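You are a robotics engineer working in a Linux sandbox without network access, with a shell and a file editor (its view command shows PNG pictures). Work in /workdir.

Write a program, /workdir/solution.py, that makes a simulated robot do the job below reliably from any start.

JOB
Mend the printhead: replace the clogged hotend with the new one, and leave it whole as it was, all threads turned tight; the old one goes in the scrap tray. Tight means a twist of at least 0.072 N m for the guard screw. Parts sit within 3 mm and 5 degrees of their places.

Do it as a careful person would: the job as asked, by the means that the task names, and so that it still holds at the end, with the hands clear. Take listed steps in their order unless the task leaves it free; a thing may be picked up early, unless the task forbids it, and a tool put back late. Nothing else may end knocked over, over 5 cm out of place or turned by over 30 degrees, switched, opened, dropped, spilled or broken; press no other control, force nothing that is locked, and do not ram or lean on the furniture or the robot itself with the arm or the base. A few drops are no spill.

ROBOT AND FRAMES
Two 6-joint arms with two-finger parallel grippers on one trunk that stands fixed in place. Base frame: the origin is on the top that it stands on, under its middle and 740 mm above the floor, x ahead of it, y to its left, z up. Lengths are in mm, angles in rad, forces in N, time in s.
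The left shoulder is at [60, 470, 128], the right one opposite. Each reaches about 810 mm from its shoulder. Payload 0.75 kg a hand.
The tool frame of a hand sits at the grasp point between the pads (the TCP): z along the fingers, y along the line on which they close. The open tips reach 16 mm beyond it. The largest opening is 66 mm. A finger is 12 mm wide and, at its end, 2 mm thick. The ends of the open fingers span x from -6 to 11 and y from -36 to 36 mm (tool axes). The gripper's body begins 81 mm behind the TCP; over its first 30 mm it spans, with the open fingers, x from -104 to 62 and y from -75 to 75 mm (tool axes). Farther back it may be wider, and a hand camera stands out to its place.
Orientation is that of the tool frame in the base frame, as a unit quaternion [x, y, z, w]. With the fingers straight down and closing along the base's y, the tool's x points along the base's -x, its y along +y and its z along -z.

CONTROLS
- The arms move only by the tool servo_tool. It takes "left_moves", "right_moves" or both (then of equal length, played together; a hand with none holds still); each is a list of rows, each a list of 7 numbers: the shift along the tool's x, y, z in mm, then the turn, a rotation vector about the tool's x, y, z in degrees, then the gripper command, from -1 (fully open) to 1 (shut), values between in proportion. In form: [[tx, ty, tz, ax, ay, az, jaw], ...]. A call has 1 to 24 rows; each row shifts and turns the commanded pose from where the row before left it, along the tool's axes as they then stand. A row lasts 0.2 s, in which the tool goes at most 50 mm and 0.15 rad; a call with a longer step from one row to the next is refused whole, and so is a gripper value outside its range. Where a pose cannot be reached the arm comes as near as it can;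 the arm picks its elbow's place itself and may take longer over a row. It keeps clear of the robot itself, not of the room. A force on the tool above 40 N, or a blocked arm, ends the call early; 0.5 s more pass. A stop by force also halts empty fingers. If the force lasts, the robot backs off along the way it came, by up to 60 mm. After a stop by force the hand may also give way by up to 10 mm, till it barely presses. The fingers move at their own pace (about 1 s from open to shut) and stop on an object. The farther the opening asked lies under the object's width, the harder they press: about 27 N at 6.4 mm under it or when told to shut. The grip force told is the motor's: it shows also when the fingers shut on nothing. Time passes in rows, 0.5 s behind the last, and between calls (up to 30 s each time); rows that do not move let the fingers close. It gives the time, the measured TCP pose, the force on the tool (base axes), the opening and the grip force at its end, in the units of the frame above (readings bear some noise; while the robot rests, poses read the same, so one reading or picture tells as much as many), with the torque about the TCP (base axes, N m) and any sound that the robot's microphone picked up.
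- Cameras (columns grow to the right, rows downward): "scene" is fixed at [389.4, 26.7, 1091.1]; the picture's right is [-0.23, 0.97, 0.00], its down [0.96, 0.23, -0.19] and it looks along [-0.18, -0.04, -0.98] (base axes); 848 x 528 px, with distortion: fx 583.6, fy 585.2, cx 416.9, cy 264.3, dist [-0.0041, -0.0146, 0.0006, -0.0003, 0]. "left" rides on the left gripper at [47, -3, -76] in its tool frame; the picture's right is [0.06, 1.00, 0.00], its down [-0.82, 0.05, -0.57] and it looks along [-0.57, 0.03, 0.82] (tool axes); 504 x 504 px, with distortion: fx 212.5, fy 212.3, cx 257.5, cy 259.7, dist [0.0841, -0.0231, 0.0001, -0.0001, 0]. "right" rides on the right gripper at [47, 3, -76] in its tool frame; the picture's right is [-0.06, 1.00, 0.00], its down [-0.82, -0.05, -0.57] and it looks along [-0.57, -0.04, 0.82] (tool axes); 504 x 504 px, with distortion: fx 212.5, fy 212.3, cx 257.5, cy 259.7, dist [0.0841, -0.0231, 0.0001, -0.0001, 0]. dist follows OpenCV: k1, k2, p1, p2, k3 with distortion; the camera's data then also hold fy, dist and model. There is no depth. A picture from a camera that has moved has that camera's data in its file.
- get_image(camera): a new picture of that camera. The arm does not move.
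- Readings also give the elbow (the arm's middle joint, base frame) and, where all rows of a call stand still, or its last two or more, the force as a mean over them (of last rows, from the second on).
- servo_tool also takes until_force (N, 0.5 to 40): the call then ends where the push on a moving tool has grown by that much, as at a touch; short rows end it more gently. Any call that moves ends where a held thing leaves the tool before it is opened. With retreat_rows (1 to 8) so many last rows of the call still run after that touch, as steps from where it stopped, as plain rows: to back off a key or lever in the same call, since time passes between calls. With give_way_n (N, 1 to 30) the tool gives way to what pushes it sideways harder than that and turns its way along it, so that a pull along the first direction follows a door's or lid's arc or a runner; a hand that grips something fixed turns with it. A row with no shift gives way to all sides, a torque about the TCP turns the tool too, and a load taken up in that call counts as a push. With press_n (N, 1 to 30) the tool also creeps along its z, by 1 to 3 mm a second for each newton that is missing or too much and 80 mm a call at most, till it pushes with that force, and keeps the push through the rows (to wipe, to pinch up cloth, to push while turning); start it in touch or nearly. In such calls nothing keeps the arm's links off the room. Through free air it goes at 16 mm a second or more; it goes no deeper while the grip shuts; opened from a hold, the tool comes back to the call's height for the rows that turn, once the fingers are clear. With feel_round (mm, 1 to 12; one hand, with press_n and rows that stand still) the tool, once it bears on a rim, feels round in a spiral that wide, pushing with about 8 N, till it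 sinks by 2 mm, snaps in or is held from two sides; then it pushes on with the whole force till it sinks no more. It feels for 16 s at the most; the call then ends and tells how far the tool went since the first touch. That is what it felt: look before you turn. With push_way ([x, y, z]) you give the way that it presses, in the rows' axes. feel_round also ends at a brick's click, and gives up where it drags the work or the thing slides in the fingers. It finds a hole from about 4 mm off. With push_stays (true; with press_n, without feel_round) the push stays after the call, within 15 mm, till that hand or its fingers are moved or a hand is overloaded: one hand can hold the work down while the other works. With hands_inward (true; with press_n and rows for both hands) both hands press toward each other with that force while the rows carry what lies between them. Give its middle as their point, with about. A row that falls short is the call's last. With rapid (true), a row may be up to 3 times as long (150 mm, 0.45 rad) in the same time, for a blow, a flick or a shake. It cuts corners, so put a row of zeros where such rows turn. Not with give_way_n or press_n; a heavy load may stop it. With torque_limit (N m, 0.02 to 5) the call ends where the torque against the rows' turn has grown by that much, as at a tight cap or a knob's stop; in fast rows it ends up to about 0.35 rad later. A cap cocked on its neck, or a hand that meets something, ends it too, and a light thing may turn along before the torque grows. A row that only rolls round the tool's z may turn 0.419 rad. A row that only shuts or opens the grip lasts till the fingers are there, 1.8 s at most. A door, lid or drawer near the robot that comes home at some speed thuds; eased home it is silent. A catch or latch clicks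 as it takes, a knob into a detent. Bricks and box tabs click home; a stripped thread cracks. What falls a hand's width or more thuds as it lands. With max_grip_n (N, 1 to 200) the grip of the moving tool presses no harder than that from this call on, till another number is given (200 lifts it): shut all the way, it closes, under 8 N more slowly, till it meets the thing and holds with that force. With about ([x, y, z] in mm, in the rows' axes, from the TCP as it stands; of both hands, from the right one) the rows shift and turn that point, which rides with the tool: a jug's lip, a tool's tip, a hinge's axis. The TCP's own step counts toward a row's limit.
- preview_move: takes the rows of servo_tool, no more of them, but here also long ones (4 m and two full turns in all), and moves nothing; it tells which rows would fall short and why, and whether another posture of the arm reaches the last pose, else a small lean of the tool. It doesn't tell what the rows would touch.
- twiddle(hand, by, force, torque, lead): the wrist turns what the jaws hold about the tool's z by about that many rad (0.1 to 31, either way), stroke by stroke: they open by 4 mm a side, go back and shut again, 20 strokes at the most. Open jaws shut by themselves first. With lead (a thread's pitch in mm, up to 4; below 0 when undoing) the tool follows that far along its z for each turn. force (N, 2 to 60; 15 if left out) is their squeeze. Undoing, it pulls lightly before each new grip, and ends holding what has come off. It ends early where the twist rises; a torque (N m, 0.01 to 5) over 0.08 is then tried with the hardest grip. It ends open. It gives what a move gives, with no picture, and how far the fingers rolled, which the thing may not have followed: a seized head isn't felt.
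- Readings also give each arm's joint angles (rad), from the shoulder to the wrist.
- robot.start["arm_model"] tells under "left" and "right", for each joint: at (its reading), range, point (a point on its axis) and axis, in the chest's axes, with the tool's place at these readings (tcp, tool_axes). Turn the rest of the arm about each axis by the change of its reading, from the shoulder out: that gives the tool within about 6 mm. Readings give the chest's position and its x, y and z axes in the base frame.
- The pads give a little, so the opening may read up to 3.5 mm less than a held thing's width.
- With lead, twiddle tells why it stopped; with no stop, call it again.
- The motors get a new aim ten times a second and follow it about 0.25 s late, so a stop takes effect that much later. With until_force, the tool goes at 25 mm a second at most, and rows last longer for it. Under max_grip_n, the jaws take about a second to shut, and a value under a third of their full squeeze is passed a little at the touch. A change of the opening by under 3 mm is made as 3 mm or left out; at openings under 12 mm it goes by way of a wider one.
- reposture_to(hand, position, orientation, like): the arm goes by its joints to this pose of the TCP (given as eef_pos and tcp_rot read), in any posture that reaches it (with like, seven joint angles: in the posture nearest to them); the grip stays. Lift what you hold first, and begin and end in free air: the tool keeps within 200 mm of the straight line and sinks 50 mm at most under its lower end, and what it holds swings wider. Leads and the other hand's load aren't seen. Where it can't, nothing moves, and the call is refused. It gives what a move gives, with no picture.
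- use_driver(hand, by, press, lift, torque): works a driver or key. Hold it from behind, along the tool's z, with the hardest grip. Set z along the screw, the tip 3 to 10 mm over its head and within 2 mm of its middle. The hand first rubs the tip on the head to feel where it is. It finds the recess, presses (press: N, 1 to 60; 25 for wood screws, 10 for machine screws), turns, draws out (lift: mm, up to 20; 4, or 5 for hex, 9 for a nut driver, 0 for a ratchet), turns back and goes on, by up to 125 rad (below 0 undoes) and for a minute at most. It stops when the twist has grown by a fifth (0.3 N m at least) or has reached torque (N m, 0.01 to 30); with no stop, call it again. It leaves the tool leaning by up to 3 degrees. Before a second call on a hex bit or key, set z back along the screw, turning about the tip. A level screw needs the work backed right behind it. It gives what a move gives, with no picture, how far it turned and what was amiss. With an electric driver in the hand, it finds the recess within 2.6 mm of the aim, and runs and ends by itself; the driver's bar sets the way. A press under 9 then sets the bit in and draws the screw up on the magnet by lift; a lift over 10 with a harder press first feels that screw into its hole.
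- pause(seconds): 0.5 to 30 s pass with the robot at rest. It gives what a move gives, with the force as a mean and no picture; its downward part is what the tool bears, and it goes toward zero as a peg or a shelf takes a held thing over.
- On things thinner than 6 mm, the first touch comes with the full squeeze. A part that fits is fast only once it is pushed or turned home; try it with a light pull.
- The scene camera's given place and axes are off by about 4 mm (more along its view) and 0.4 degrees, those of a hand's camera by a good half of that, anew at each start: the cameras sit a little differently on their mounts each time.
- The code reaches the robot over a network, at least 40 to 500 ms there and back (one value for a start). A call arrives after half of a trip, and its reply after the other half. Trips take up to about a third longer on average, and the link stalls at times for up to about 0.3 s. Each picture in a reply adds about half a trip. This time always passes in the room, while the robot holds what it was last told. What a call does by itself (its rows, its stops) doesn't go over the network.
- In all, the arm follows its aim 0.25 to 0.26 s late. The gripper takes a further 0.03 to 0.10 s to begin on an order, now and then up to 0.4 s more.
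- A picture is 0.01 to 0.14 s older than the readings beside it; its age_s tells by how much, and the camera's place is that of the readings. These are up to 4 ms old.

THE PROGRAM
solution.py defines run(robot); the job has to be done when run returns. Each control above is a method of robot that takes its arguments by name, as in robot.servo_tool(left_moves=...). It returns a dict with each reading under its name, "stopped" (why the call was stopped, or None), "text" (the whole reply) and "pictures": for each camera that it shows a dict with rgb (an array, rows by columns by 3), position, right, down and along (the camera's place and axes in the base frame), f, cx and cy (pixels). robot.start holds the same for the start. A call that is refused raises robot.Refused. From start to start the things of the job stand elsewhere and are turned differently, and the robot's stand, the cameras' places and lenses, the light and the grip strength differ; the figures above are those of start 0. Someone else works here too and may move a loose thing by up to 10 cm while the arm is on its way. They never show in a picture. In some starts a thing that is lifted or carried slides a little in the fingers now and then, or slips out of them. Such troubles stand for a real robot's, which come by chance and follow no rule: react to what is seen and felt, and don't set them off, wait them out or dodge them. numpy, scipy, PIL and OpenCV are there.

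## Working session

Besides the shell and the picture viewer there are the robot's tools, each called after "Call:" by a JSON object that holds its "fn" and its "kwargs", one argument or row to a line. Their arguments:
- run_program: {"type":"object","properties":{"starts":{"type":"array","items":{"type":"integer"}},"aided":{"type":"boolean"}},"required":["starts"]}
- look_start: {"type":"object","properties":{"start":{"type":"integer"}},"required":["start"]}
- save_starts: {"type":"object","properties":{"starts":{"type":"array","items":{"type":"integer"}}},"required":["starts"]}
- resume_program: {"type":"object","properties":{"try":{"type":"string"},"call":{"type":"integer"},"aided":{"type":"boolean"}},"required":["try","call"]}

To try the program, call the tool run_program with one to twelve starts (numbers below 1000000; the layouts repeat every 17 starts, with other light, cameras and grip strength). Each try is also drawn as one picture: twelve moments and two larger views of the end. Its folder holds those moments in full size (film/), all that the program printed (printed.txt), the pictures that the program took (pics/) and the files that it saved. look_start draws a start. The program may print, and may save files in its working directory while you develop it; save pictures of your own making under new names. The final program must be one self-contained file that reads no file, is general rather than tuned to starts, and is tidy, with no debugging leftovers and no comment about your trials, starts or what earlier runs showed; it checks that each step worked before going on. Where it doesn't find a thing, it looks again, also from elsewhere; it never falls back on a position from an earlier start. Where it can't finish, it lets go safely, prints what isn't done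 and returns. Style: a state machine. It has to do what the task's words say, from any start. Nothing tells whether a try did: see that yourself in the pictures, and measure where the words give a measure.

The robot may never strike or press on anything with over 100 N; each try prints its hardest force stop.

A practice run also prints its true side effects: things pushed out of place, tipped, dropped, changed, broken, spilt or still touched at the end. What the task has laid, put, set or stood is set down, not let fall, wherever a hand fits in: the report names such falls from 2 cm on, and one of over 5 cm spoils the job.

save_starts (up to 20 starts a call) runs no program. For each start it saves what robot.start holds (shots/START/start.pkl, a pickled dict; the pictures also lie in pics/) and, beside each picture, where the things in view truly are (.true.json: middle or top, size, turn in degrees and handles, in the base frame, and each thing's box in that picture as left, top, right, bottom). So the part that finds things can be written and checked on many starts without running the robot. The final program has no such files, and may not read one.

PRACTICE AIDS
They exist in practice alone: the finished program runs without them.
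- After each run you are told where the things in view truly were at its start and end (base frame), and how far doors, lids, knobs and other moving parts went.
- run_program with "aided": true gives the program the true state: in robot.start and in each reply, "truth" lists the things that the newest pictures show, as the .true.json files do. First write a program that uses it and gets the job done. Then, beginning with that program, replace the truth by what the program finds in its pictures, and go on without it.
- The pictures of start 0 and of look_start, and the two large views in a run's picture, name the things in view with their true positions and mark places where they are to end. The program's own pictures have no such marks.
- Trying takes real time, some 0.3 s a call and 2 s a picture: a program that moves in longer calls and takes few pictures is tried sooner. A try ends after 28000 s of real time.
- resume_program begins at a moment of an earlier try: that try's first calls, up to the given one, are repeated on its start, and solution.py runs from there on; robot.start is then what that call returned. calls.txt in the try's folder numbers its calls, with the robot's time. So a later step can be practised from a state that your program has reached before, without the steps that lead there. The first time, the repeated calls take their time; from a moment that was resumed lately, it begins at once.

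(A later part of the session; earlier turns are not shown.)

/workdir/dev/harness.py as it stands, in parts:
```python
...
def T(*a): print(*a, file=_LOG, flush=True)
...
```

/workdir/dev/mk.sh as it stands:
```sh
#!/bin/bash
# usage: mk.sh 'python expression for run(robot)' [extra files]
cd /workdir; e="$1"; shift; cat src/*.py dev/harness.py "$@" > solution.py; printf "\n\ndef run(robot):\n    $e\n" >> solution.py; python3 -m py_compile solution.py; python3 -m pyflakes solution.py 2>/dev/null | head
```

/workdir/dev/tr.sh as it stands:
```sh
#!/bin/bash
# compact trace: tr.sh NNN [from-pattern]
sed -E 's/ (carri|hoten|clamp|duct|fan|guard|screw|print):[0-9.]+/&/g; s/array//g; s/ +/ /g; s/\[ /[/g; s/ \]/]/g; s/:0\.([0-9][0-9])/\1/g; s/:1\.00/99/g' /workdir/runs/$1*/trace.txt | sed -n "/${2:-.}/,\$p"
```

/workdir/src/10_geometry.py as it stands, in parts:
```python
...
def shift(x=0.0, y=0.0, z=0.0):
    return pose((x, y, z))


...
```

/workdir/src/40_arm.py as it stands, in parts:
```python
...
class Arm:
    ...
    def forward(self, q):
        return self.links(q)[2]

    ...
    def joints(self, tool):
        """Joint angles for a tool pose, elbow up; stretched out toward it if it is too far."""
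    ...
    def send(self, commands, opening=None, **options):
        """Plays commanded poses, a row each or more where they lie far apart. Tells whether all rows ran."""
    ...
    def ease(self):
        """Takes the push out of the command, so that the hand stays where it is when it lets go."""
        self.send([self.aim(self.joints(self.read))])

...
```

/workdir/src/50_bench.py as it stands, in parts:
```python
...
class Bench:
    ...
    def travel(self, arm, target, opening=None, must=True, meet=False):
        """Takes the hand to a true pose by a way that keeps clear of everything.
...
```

```bash
cd /workdir && cat > dev/e31.py <<'EOF'
def exp(j):
    a, b, part = j.near, j.bench, j.duct
    b.travel(a, shift(0, 0, 35) @ part.pose @ part.grasps[0], 66)
    a.ease(); c = a.joints(a.command)
    def go(tag, d, rows=1):
        a.send([a.forward(c + np.array(d) / 1000)] * rows)
        T(tag, d, ((a.joints(a.read) - c) * 1000).round(1), ((np.delete(a.reply['left_joint angles'], 2) - c) * 1000).round())
    for k in range(4): go('same', [0] * 6)
    for k in range(6): go('j2', [0, 7 * (-1) ** k, 0, 0, 0, 0])
    for k in range(4): go('j3', [0, 0, 4 * (-1) ** k, 0, 0, 0])
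    for v in [2, 4, 6, 8, 10, 12, 12, 10, 8, 6, 4, 2, 0, -2, -2, 0]: go('q5', [0, 0, 0, 0, v, 0])
    for v in [2, 4, 6, 8, 10, 12, 14, 14, 12, 10, 8, 6, 4, 2, 0, -2, -4, -4, 0]: go('q4', [0, 0, 0, v, 0, 0])
    for v in [3, 6, 9, 12, 15, 18, 21, 21, 15, 9, 6, 3, 0, -3, -6, -9, -12, -12, 0]: go('j3', [0, 0, v, 0, 0, 0])
EOF
dev/mk.sh "harness(robot, exp, resume=('046',183))" dev/e31.py
```

```text
(no output)
```

Call:
{"fn": "resume_program", "kwargs": {
  "try": "046_start2",
  "call": 183
}}

```text
start 2: the program ran to its end; ended at 280 s after 70 calls; force stops 0; side effects: none; picture: runs/048_start2/film.png
truly, at the start (base frame, mm): new hotend middle [41.0, -123.0, 11.0], turned -133.0 degrees; neck clamp middle [181.0, 70.0, 35.0], turned -90.0 degrees; fan duct middle [162.0, 70.0, 29.0], turned -90.0 degrees; small fan middle [159.0, 70.0, 49.0], turned -90.0 degrees; fan guard middle [162.0, 70.0, 53.0], turned -90.0 degrees; guard screw middle [181.0, 40.0, 54.0], turned -90.0 degrees; clogged hotend middle [156.0, 70.0, 23.0], turned -90.0 degrees; scrap tray top [68.0, -275.0, 4.0], turned -90.0 degrees; electric cross screwdriver middle [247.0, -191.0, 159.0], turned -111.0 degrees; cross screwdriver middle [276.0, -113.0, 101.0], turned -111.0 degrees; way bar (green end pushed in: it drives in; red: o middle [252.0, -193.0, 108.0], slid to -5.0 (shut -5.0, open 5.0); leaflet middle [482.0, 96.0, 133.0], turned -84.0 degrees; tool block middle [261.0, -151.0, 35.0], turned -111.0 degrees; printhead carriage middle [188.0, 70.0, 30.0], turned -90.0 degrees; scrap tray middle [68.0, -275.0, 13.0], turned -90.0 degrees
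truly, at the end (base frame, mm): new hotend middle [41.0, -123.0, 11.0], turned -133.0 degrees; neck clamp middle [181.0, 70.0, 35.0], turned -90.0 degrees; fan duct middle [162.0, 69.0, 29.0], turned -90.0 degrees; small fan middle [159.0, 69.0, 49.0], turned -90.0 degrees; fan guard middle [123.0, 209.0, 3.0], turned -90.0 degrees; guard screw middle [141.0, 239.0, 7.0], turned -20.0 degrees; guard screw middle [141.0, 179.0, 7.0], turned 3.0 degrees; clogged hotend middle [156.0, 70.0, 23.0], turned -90.0 degrees; scrap tray top [68.0, -275.0, 4.0], turned -90.0 degrees; printhead carriage middle [188.0, 70.0, 30.0], turned -90.0 degrees; electric cross screwdriver middle [247.0, -194.0, 159.0], turned -110.0 degrees; cross screwdriver middle [276.0, -113.0, 101.0], turned -111.0 degrees; screw block middle [48.0, 240.0, 7.0], turned -90.0 degrees; tool block middle [261.0, -151.0, 35.0], turned -111.0 degrees; way bar (green end pushed in: it drives in; red: o middle [251.0, -195.0, 108.0], slid to -5.0 (shut -5.0, open 5.0); leaflet middle [482.0, 96.0, 133.0], turned -84.0 degrees
truly, parts that move: way bar (green end pushed in: it drives in; red: o slides from -5 (shut) to 5 (open) mm: -5 at the start, -5 to -5 on the way, -5 at the end
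t 280.0 calls 253
```

```bash
cd /workdir && dev/tr.sh 048 | cut -c1-100
```

```text
same [0, 0, 0, 0, 0, 0] [1.1 -0.5 4.1 -17.2 -6.6 5.1] [2. 0. 3. -17. -7. 6.]
same [0, 0, 0, 0, 0, 0] [1. -0.8 4.5 -17.2 -6.8 5.1] [2. 0. 3. -17. -7. 6.]
same [0, 0, 0, 0, 0, 0] [1. -0.6 4.7 -17.2 -7.1 5.1] [2. 0. 3. -17. -7. 6.]
same [0, 0, 0, 0, 0, 0] [1. -0.6 4.7 -17.2 -7.1 5.1] [2. 0. 3. -17. -7. 6.]
j2 [0, 7, 0, 0, 0, 0] [1.3 0.1 5.1 -17.2 -8.1 5.4] [2. 2. 3. -17. -9. 6.]
j2 [0, -7, 0, 0, 0, 0] [1.7 4.3 3.2 -17.2 2.4 5.9] [2. 6. 3. -17. 0. 6.]
j2 [0, 7, 0, 0, 0, 0] [1.8 3.6 3.7 -17.2 -4.3 5.9] [2. 4. 3. -17. -5. 6.]
j2 [0, -7, 0, 0, 0, 0] [2.2 3.8 3.7 -17.2 0.5 6.2] [2. 4. 3. -17. 0. 6.]
j2 [0, 7, 0, 0, 0, 0] [1.7 3.5 4.2 -17.2 -6.7 5.8] [2. 4. 3. -17. -7. 6.]
j2 [0, -7, 0, 0, 0, 0] [1.8 2.9 4.7 -17.2 -1.6 5.8] [2. 4. 3. -17. -2. 6.]
j3 [0, 0, 4, 0, 0, 0] [2. 3.3 3.4 -17.2 -3.7 6.1] [2. 4. 3. -17. -5. 6.]
j3 [0, 0, -4, 0, 0, 0] [1.6 3.3 4.2 -17.2 0.6 5.7] [2. 4. 3. -17. 0. 6.]
j3 [0, 0, 4, 0, 0, 0] [1.9 2.9 3.7 -17.2 -3.6 6.] [2. 4. 3. -17. -5. 6.]
j3 [0, 0, -4, 0, 0, 0] [1.8 2.7 4.3 -17.2 -1. 5.8] [2. 4. 3. -17. -2. 6.]
q5 [0, 0, 0, 0, 2, 0] [1.7 2.3 4.5 -17.2 -2.8 5.7] [2. 4. 1. -17. -2. 6.]
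q5 [0, 0, 0, 0, 4, 0] [2.8 4.9 1. -17.2 -2.9 6.9] [2. 4. 3. -17. -5. 6.]
q5 [0, 0, 0, 0, 6, 0] [2.1 2.9 4.4 -10.2 0.6 6.2] [2. 4. 3. -10. 0. 6.]
q5 [0, 0, 0, 0, 8, 0] [2.2 3.2 4. -10.2 0.8 6.2] [2. 4. 1. -10. 2. 6.]
q5 [0, 0, 0, 0, 10, 0] [2. 1.5 5.4 -10.2 6.1 6.1] [2. 4. 1. -10. 7. 6.]
q5 [0, 0, 0, 0, 12, 0] [2. 2.4 4. -10.2 8.5 6.] [2. 4. 1. -10. 9. 6.]
q5 [0, 0, 0, 0, 12, 0] [2. 2.6 3.4 -10.2 9. 6.1] [2. 4. 1. -10. 9. 6.]
q5 [0, 0, 0, 0, 10, 0] [2. 2.6 3.4 -10.2 9. 6.1] [2. 4. 1. -10. 9. 6.]
q5 [0, 0, 0, 0, 8, 0] [2. 2.5 3.2 -10.2 9.3 6.1] [2. 4. 1. -10. 9. 6.]
q5 [0, 0, 0, 0, 6, 0] [2. 2.2 3.7 -10.2 9.1 6.] [2. 4. 1. -10. 9. 6.]
q5 [0, 0, 0, 0, 4, 0] [2.2 2.4 2.7 -10.2 0.9 6.3] [2. 4. 1. -10. 0. 6.]
q5 [0, 0, 0, 0, 2, 0] [2.2 2.4 2.7 -10.2 0.9 6.3] [2. 4. 1. -10. 0. 6.]
q5 [0, 0, 0, 0, 0, 0] [2.3 2.7 2.3 -10.2 1. 6.4] [2. 4. 1. -10. 0. 6.]
q5 [0, 0, 0, 0, -2, 0] [2.7 2.7 2.2 -11.2 1. 6.8] [2. 4. 1. -11. 0. 6.]
q5 [0, 0, 0, 0, -2, 0] [2.5 2.9 1.5 -11.2 1.5 6.6] [2. 4. 1. -11. 0. 6.]
q5 [0, 0, 0, 0, 0, 0] [2.5 2.2 2.3 -11.2 0.5 6.6] [2. 4. 0. -11. 0. 6.]
q4 [0, 0, 0, 2, 0, 0] [2.6 2.5 1.8 -11.2 0.7 6.7] [2. 4. 0. -11. 0. 6.]
q4 [0, 0, 0, 4, 0, 0] [2.6 2.4 1.6 -11.2 1. 6.7] [2. 4. 0. -11. 0. 6.]
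q4 [0, 0, 0, 6, 0, 0] [2.6 2.4 1.6 -11.2 1. 6.7] [2. 4. 0. -11. 0. 6.]
q4 [0, 0, 0, 8, 0, 0] [2.6 2.7 1.2 -11.2 1.1 6.7] [2. 4. 0. -11. 0. 6.]
q4 [0, 0, 0, 10, 0, 0] [2. 2.3 1.6 -3.2 1.1 6.1] [2. 4. 0. -3. 0. 6.]
q4 [0, 0, 0, 12, 0, 0] [2.1 2.6 1.2 -3.2 1.2 6.2] [2. 4. 0. -3. 0. 6.]
q4 [0, 0, 0, 14, 0, 0] [2.1 2.4 1. -3.2 1.5 6.2] [2. 4. 0. -3. 0. 6.]
q4 [0, 0, 0, 14, 0, 0] [2.1 2.4 1. -3.2 1.5 6.2] [2. 4. 0. -3. 0. 6.]
q4 [0, 0, 0, 12, 0, 0] [2.1 2.7 0.6 -3.2 1.7 6.3] [2. 4. 0. -3. 0. 6.]
q4 [0, 0, 0, 10, 0, 0] [2.1 2.7 0.6 -3.2 1.7 6.3] [2. 4. 0. -3. 0. 6.]
q4 [0, 0, 0, 8, 0, 0] [2.1 2.6 0.4 -3.2 2. 6.3] [2. 4. 0. -3. 0. 6.]
q4 [0, 0, 0, 6, 0, 0] [2.1 2.4 0.8 -3.2 -0.2 6.2] [2. 4. 0. -3. -2. 6.]
q4 [0, 0, 0, 4, 0, 0] [1.8 2.1 0.7 -8.2 -1.8 5.9] [2. 4. 0. -8. -4. 6.]
q4 [0, 0, 0, 2, 0, 0] [2. 2.6 0.2 -11.2 -1.9 6.1] [2. 4. 0. -11. -4. 6.]
q4 [0, 0, 0, 0, 0, 0] [2. 2.6 0.2 -11.2 -1.9 6.1] [2. 4. 0. -11. -4. 6.]
q4 [0, 0, 0, -2, 0, 0] [2. 2.6 0.2 -11.2 -1.9 6.1] [2. 4. 0. -11. -4. 6.]
q4 [0, 0, 0, -4, 0, 0] [1.9 2.3 0.7 -11.2 -2. 6.] [2. 4. 0. -11. -4. 6.]
q4 [0, 0, 0, -4, 0, 0] [1.9 2.3 0.7 -11.2 -2. 6.] [2. 4. 0. -11. -4. 6.]
q4 [0, 0, 0, 0, 0, 0] [1.9 2.3 0.7 -11.2 -2. 6.] [2. 4. 0. -11. -4. 6.]
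j3 [0, 0, 3, 0, 0, 0] [2. 1.6 2.5 -11.2 -1.1 6.] [2. 4. 0. -11. -2. 6.]
j3 [0, 0, 6, 0, 0, 0] [2. 1.9 2.1 -11.2 -0.9 6.1] [2. 4. 0. -11. -2. 6.]
j3 [0, 0, 9, 0, 0, 0] [2.2 2.1 7.1 -11.2 -6.2 6.3] [2. 4. 5. -11. -7. 6.]
j3 [0, 0, 12, 0, 0, 0] [2.3 3.7 4.7 -11.2 6.6 6.5] [2. 4. 7. -11. 3. 6.]
j3 [0, 0, 15, 0, 0, 0] [2.2 2.9 6.2 -11.2 2.9 6.4] [2. 4. 7. -11. 0. 6.]
j3 [0, 0, 18, 0, 0, 0] [1.8 2.2 13. -11.2 -2.2 6.] [2. 4. 12. -11. -4. 6.]
j3 [0, 0, 21, 0, 0, 0] [2. 3.3 16.7 -11.2 -3.1 6.2] [2. 4. 19. -11. -7. 6.]
j3 [0, 0, 21, 0, 0, 0] [1.8 2.6 18.2 -11.2 -3.8 6.] [2. 4. 19. -11. -7. 6.]
j3 [0, 0, 15, 0, 0, 0] [1.8 3.5 18. -11.2 2.5 5.9] [2. 4. 19. -11. 0. 6.]
j3 [0, 0, 9, 0, 0, 0] [1.8 1.8 18.3 -11.2 -0.1 6.] [2. 4. 17. -11. -2. 6.]
j3 [0, 0, 6, 0, 0, 0] [2.2 3.1 12.3 -11.2 3.5 6.4] [2. 4. 14. -11. 0. 6.]
j3 [0, 0, 3, 0, 0, 0] [2.2 1.4 14.2 -11.2 -0.6 6.3] [2. 4. 12. -11. -2. 6.]
j3 [0, 0, 0, 0, 0, 0] [2.1 2.9 4.9 -11.2 2.3 6.2] [2. 4. 5. -11. 0. 6.]
j3 [0, 0, -3, 0, 0, 0] [1.6 2.2 3.4 -11.2 2.5 5.7] [2. 4. 3. -11. 0. 6.]
j3 [0, 0, -6, 0, 0, 0] [1.8 1.7 3.5 -11.2 -1.1 5.9] [2. 4. 1. -11. -2. 6.]
j3 [0, 0, -9, 0, 0, 0] [1.7 2.6 -3.7 -11.2 4.1 5.8] [2. 4. -4. -11. 2. 6.]
j3 [0, 0, -12, 0, 0, 0] [1.5 1.6 -2.8 -11.2 0.2 5.7] [2. 4. -4. -11. -2. 6.]
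j3 [0, 0, -12, 0, 0, 0] [1.6 1.7 -3.4 -11.2 0.7 5.7] [2. 4. -4. -11. -2. 6.]
j3 [0, 0, 0, 0, 0, 0] [1.6 1.8 -3.5 -11.2 -1.3 5.8] [2. 4. -4. -11. -4. 6.]
=== end call 253 t=280
```

```bash
cd /workdir && wc -l src/*.py
```

```text
   97 src/10_geometry.py
  323 src/20_vision.py
  156 src/30_shapes.py
  300 src/40_arm.py
  262 src/50_bench.py
  651 src/60_job.py
 1789 total
```

```bash
cd /workdir && cat src/40_arm.py
```

```text
# --------------------------------------------------------------------------- the arms

UPPER_ARM, ELBOW_OFFSET, FOREARM, HAND = np.hypot(60, 300), np.arctan2(60, 300), 300.0, 199.8
FULL_OPENING = 66.0
HAND_BALLS = [(0, 0, -96, 35), (45, 0, -90, 28), (-45, 0, -100, 28), (-76, 0, -108, 30), (0, 0, -135, 38), (0, 0, -170, 35)]
JOINT_PLAY = np.array([0.004, 0.0105, 0.008, 0.003, 0.0025, 0.006])
JOINT_STIFFNESS = np.array([240.0, 240.0, 240.0, 75.0, 75.0, 15.0]) * 1000


def jaw_for(opening):
    return float(np.clip(1 - 2 * opening / FULL_OPENING, -1, 1))


def path_between(start, end, step, turn_step=0.11):
    """Evenly spaced poses along the straight way from start to end, end included."""
    turn = turn_of(inverse(start) @ end)
    count = int(max(1, np.ceil(norm(end[:3, 3] - start[:3, 3]) / step), np.ceil(norm(turn) / turn_step)))
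    return [pose(start[:3, 3] + (end[:3, 3] - start[:3, 3]) * share, (start @ pose(turn=turn * share))[:3, :3])
            for share in np.arange(1, count + 1) / count]


class Arm:
    """One arm: its kinematics, what its readings are off by, and moves to true poses."""

    def __init__(self, robot, side):
        self.robot, self.side = robot, side
        model = robot.start["arm_model"][side]
        self.shoulder = np.array(model["point"][1]) + robot.start["chest position"]
        self.sense = np.sign(model["axis"][0][2])
        self.limits = np.delete(model["range"], 2, 0)
        self.note(robot.start)
        self.command = self.read.copy()
        self.jaw = jaw_for(self.opening)
        self.mount = self.given_mount = inverse(self.read) @ Picture(robot.start["pictures"][side]).camera
        self.other = None
        self.errors = np.zeros(12)
        self.stand_doubt = np.array([4, 4, 2, 0.003, 0.003, 0.003])
        self.sightings = []
        self.slack = np.zeros(6)
        self.slack_pose = self.read
        self.weight = 0.0
        self.lag = np.c_[np.zeros(6), JOINT_PLAY]
        self.lag_doubt = np.tile(np.diag([0.004, 0.002]) ** 2, (6, 1, 1))

    # ---- kinematics

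    def links(self, q):
        """The elbow's and the wrist's place and the tool's pose at joint angles q."""
        base = spin(Z, self.sense * q[0])[:3, :3]
        elbow = self.shoulder + base @ [np.sin(q[1] + ELBOW_OFFSET), 0, np.cos(q[1] + ELBOW_OFFSET)] * UPPER_ARM
        forearm = base @ spin(Y, q[1] + q[2])[:3, :3]
        wrist = elbow + forearm[:, 2] * FOREARM
        turn = forearm @ (spin(Z, self.sense * q[3]) @ spin(Y, q[4]) @ spin(Z, self.sense * q[5]))[:3, :3]
        return elbow, wrist, pose(wrist + turn[:, 2] * HAND, turn)

    def forward(self, q):
        return self.links(q)[2]

    def slopes(self, q, point=(0, 0, 0)):
        """How a point of the tool moves with each joint."""
        return np.column_stack([apply(self.forward(q + nudge) - self.forward(q), point) for nudge in np.eye(6) * 1e-4]) * 1e4

    def joints(self, tool):
        """Joint angles for a tool pose, elbow up; stretched out toward it if it is too far."""
        wrist = tool[:3, 3] - tool[:3, 2] * HAND - self.shoulder
        heading = np.arctan2(wrist[1], wrist[0])
        bend = np.arccos(np.clip((wrist @ wrist - UPPER_ARM ** 2 - FOREARM ** 2) / (2 * UPPER_ARM * FOREARM), -1, 1))
        lean = np.arctan2(norm(wrist[:2]), wrist[2]) - np.arctan2(FOREARM * np.sin(bend), UPPER_ARM + FOREARM * np.cos(bend))
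        rest = (spin(Z, heading) @ spin(Y, lean + bend))[:3, :3].T @ tool[:3, :3]
        return np.array([self.sense * heading, lean - ELBOW_OFFSET, bend + ELBOW_OFFSET,
                         self.sense * np.arctan2(rest[1, 2], rest[0, 2]), np.arccos(np.clip(rest[2, 2], -1, 1)),
                         self.sense * np.arctan2(rest[2, 1], -rest[2, 0])])

    def heading(self, point):
        return np.arctan2(point[1] - self.shoulder[1], point[0] - self.shoulder[0])

    def reaches(self, tool):
        """Whether the arm gets to a true pose with room to spare in all joints, and without a straight wrist."""
        q = self.joints(tool)
        read = q - self.errors[:6]
        return bool((read > self.limits[:, 0] + 0.04).all() and (read < self.limits[:, 1] - 0.04).all()
                    and q[2] > ELBOW_OFFSET + 0.42 and q[4] > 0.25 and abs(q[3]) < 1.7)

    def balls(self, q, opening=None):
        """The fingers (ten balls), the hand and the forearm at joint angles q, as rows of x, y, z and radius."""
        half = (self.opening if opening is None else opening) / 2
        pairs = np.array([(2.5, half + 2, 10, 6), (2, half + 6, -8, 12), (0, half + 12, -35, 17), (0, half + 14, -62, 22),
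                          (0, 50, -96, 28)])
        hand = np.vstack([pairs, pairs * (1, -1, 1, 1), HAND_BALLS])
        elbow, wrist, tool = self.links(q)
        return np.vstack([np.c_[apply(tool, hand[:, :3]), hand[:, 3]], np.c_[np.linspace(wrist, elbow, 7), np.full(7, 36)]])

    def trunk_balls(self, q):
        """The arm's foot and its upper arm, likewise."""
        foot = np.c_[self.shoulder - [(0, 0, 75)], [72]]
        return np.vstack([foot, np.c_[np.linspace(self.shoulder, self.links(q)[0], 7), np.full(7, 36)]])

    # ---- from readings to true poses and back

    def note(self, reply):
        """Takes in the readings of a reply. The joints tell the hand's turn more steadily than its quaternion does."""
        self.reply = reply
        self.read = pose(reply[self.side + "_eef_pos"], self.forward(np.delete(reply[self.side + "_joint angles"], 2))[:3, :3])
        self.opening = reply[self.side + "_opening"]
        self.heard = reply.get("heard") or ""

    def modelled(self, read, errors):
        return from_twist(errors[6:]) @ self.forward(self.joints(read) + errors[:6])

    def true(self, read=None):
        """The true pose at a reading: joint and base errors, and near the last sighting what these left over."""
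        read = self.read if read is None else read
        apart = twist_of(inverse(self.slack_pose) @ read)
        nearness = np.exp(-(norm(apart[:3]) / 120) ** 2 - (norm(apart[3:]) / 0.8) ** 2)
        return self.modelled(read, self.errors) @ from_twist(self.slack * nearness)

    @property
    def pose(self):
        return self.true()

    def reading_for(self, target):
        read = target
        for _ in range(5):
            read = read @ inverse(self.true(read)) @ target
        return read

    def sighted(self, tool, covariance):
        """Takes in that the tool was seen to be truly at this pose."""
        whiten = np.linalg.inv(np.linalg.cholesky(covariance + np.diag([0.6] * 3 + [0.003] * 3) ** 2))
        others = [s for s in self.sightings if norm(twist_of(inverse(s[0]) @ self.read) * (1, 1, 1, 100, 100, 100)) > 20]
        self.sightings = others[-24:] + [(self.read, tool, whiten)]
        sigma = np.r_[0.008, 0.012, 0.015, 0.05, 0.05, 0.05, self.stand_doubt]

        def misses(errors):
            return np.concatenate([w @ twist_of(inverse(self.modelled(r, errors)) @ t) for r, t, w in self.sightings]
                                  + [errors / sigma])

        for _ in range(2 if len(self.sightings) < 3 else 1):
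            miss = misses(self.errors)
            slopes = np.column_stack([misses(self.errors + nudge) - miss for nudge in np.diag(sigma * 1e-3)]) * 1e3
            self.errors = self.errors - np.linalg.lstsq(slopes, miss, rcond=None)[0] * sigma
        self.slack = twist_of(inverse(self.modelled(self.read, self.errors)) @ tool)
        self.slack_pose = self.read

    def anchor(self):
        """Moves the frame of the sightings onto the arm's own stand, and gives that change."""
        change = inverse(level(from_twist(self.errors[6:]), 0))
        self.sightings = [(read, change @ tool, whiten) for read, tool, whiten in self.sightings]
        self.errors[6:] = twist_of(change @ from_twist(self.errors[6:]))
        return change

    # ---- the hand's camera

    def picture(self, blank=True):
        picture = Picture(self.robot.get_image(camera=self.side)["pictures"][self.side])
        self.read = picture.camera @ inverse(self.given_mount)
        picture.camera = self.pose @ self.mount
        if blank:
            blank_fingers(picture, self.mount, self.opening)
        return picture

    def facing(self, point, turn, tilt, distance, aside=14):
        """The pose from which the camera sees a point aside of the fingers' way. The angles are in degrees."""
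        tool = leaning((0, 0, 0), self.heading(point) + turn * DEG, tilt * DEG)
        return shift(*(point - apply(tool, self.mount[:3, 3] + distance * spin(Y, -aside * DEG)[:3, 2]))) @ tool

    def calibrate_camera(self):
        """Finds where the camera truly sits on the hand from the outline of the fingers."""
        picture, fingers, given = self.picture(blank=False), finger_shape(self.opening), self.mount

        def mount(x):
            return shift(*x[:3]) @ given @ pose(turn=x[3:])

        steps = np.arange(-8, 8.1, 1)
        places = grid(steps, steps, steps)
        scores = contrast(picture, fingers, [inverse(given) @ shift(*-place) for place in places], 0.9)
        fit = Fit(picture, lambda x: [(fingers, inverse(mount(x)))], [3, 3, 3, 0.003, 0.003, 0.003], (3, 2, 1.5),
                  np.r_[places[scores.argmax()], 0, 0, 0])
        if fit.share[0] > 0.8:
            self.mount = mount(fit.x)
        return fit.share[0] > 0.8

    # ---- moving
    # A joint trails its command by a sag and, with the way that it last turned, by its play: both are learnt.

    def send(self, commands, opening=None, **options):
        """Plays commanded poses, a row each or more where they lie far apart. Tells whether all rows ran."""
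        if opening is not None:
            self.jaw = jaw_for(opening)
        commands = [part for start, end in zip([self.command] + commands, commands) for part in path_between(start, end, 48, 0.14)]
        for first in range(0, len(commands), 24):
            rows = []
            for command in commands[first:first + 24]:
                step = twist_of(inverse(self.command) @ command)
                rows.append([*map(float, step[:3]), *map(float, step[3:] / DEG), self.jaw])
                self.command = command
            self.note(self.robot.servo_tool(**{self.side + "_moves": rows}, **options))
            self.other.note(self.reply)
            if self.reply["stopped"]:
                self.command = self.read.copy()
                self.lag_doubt[:, 0, 0] += 0.004 ** 2
                return False
        return True

    def bend(self, q, weight=None):
        """How far the joints yield to a weight in the hand."""
        return self.slopes(q)[2] * (self.weight if weight is None else weight) / JOINT_STIFFNESS

    def aim(self, q, way=0):
        """The command that brings the joints to q, turning the given ways."""
        return self.forward(q + self.lag[:, 0] + way * self.lag[:, 1] + self.bend(q))

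    def follow(self, path, opening=None, touch=False, **options):
        """Leads the joints through a list of angles. With touch, things may be in the way, and nothing is learnt."""
        start = at = self.joints(self.read)
        way, commands = np.zeros(6), []
        for q in path:
            turning = np.abs(q - at) > 0.0012
            way, at = np.where(turning, np.sign(q - at), way), np.where(turning, q, at)
            commands.append(self.aim(at, way))
        ran = self.send(commands, opening, **options)
        if ran and not touch:
            self.learn_lag(way * (np.abs(self.joints(self.read) - start) > 0.002))
        return ran

    def move(self, target, step=25.0, **options):
        """Goes straight to a true pose, by so many mm a row."""
        return self.follow([self.joints(tool) for tool in path_between(self.read, self.reading_for(target), step)], **options)

    def learn_lag(self, way):
        gap = wrap(self.joints(self.command) - self.joints(self.read)) - self.bend(self.joints(self.read))
        for joint, (lag, doubt) in enumerate(zip(self.lag, self.lag_doubt)):
            shares = np.array([1, way[joint]])
            miss = gap[joint] - lag @ shares
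            if not way[joint]:
                miss = np.sign(miss) * max(0, abs(miss) - lag[1] - 0.002)
            if miss:
                doubt += np.diag([0.0006 ** 2 + (abs(miss) > 0.006) * miss ** 2, 0.0002 ** 2])
                gain = doubt @ shares / (shares @ doubt @ shares + 0.0016 ** 2)
                lag += gain * miss
                doubt -= np.outer(gain, shares @ doubt)
        self.lag[:, 1] = np.clip(self.lag[:, 1], 0.5 * JOINT_PLAY, 1.8 * JOINT_PLAY)

    def settle(self, target, within=0.4, tries=10, weights=(1, 1, 0.6), point=(0, 0, 0), by=(0, 1, 2)):
        """Creeps through the joints' friction till a point of the tool is where a true pose has it. Gives what is left.

        The three joints named in by do the fine work, and the others move only where they are well off.
        """
        wanted, by = self.reading_for(target), list(by)
        goal, slack = self.joints(wanted), {side: 0.7 * self.lag[:, 1] for side in (1, -1)}
        for attempt in range(tries + 1):
            now = self.joints(self.read)
            miss = norm((apply(wanted, point) - apply(self.read, point)) * weights)
            off = np.abs(goal - now) > (0.0045, 0.009, 0.009, 0.011, 0.009, 0.014)
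            off[by] = False
            if (miss < within and not off.any()) or attempt == tries:
                return miss
            aim = np.where(off, goal, now)
            slopes = self.slopes(aim, point)[:, by]
            change = np.linalg.solve(slopes, apply(wanted, point) - apply(self.forward(aim), point))
            aim[by] += change * (np.linalg.norm(slopes * np.c_[list(weights)], axis=0) * np.abs(change) > 0.6 * within)
            way = np.sign(aim - now)
            self.send([self.aim(aim + sum(side * (way == side) * slack[side] for side in slack))] * 2)
            short = (aim - self.joints(self.read)) * way
            for side in slack:
                slack[side] += (way == side) * np.clip(0.8 * short, -0.004, 0.003)

    def hover(self, target, height, point):
        """The pose from which a dip by height brings a point of the tool to where target has it."""
        q = self.joints(target)
        q[1] += height / self.slopes(q, point)[2, 1]
        return self.forward(q)

    def dip(self, depth, point):
        """Lowers a point of the tool by the shoulder alone, so that no other joint can lead it astray."""
        q = self.joints(self.read)
        turn = np.eye(6)[1] * -depth / self.slopes(q, point)[2, 1]
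        self.follow(np.linspace(q, q + turn, int(abs(depth) / 2) + 2)[1:], touch=True)

    def press(self, forces):
        """Pushes straight down with one force after the other, and keeps the hand upright and over its place."""
        home = self.read.copy()
        lead = wrap(self.joints(self.command) - self.joints(home))
        give = self.bend(self.joints(home), -1)
        for force in forces:
            goal = self.joints(shift(0, 0, self.read[2, 3] - home[2, 3]) @ home)
            lead += 0.7 * (goal - self.joints(self.read))
            if not self.send([self.forward(goal + lead + give * force)]):
                raise Trouble("the push was stopped: " + self.reply["stopped"])
            yield force

    def ease(self):
        """Takes the push out of the command, so that the hand stays where it is when it lets go."""
        self.send([self.aim(self.joints(self.read))])

    def grip(self, opening, **options):
        self.send([self.command] * 2, opening, **options)
        return self.opening
```

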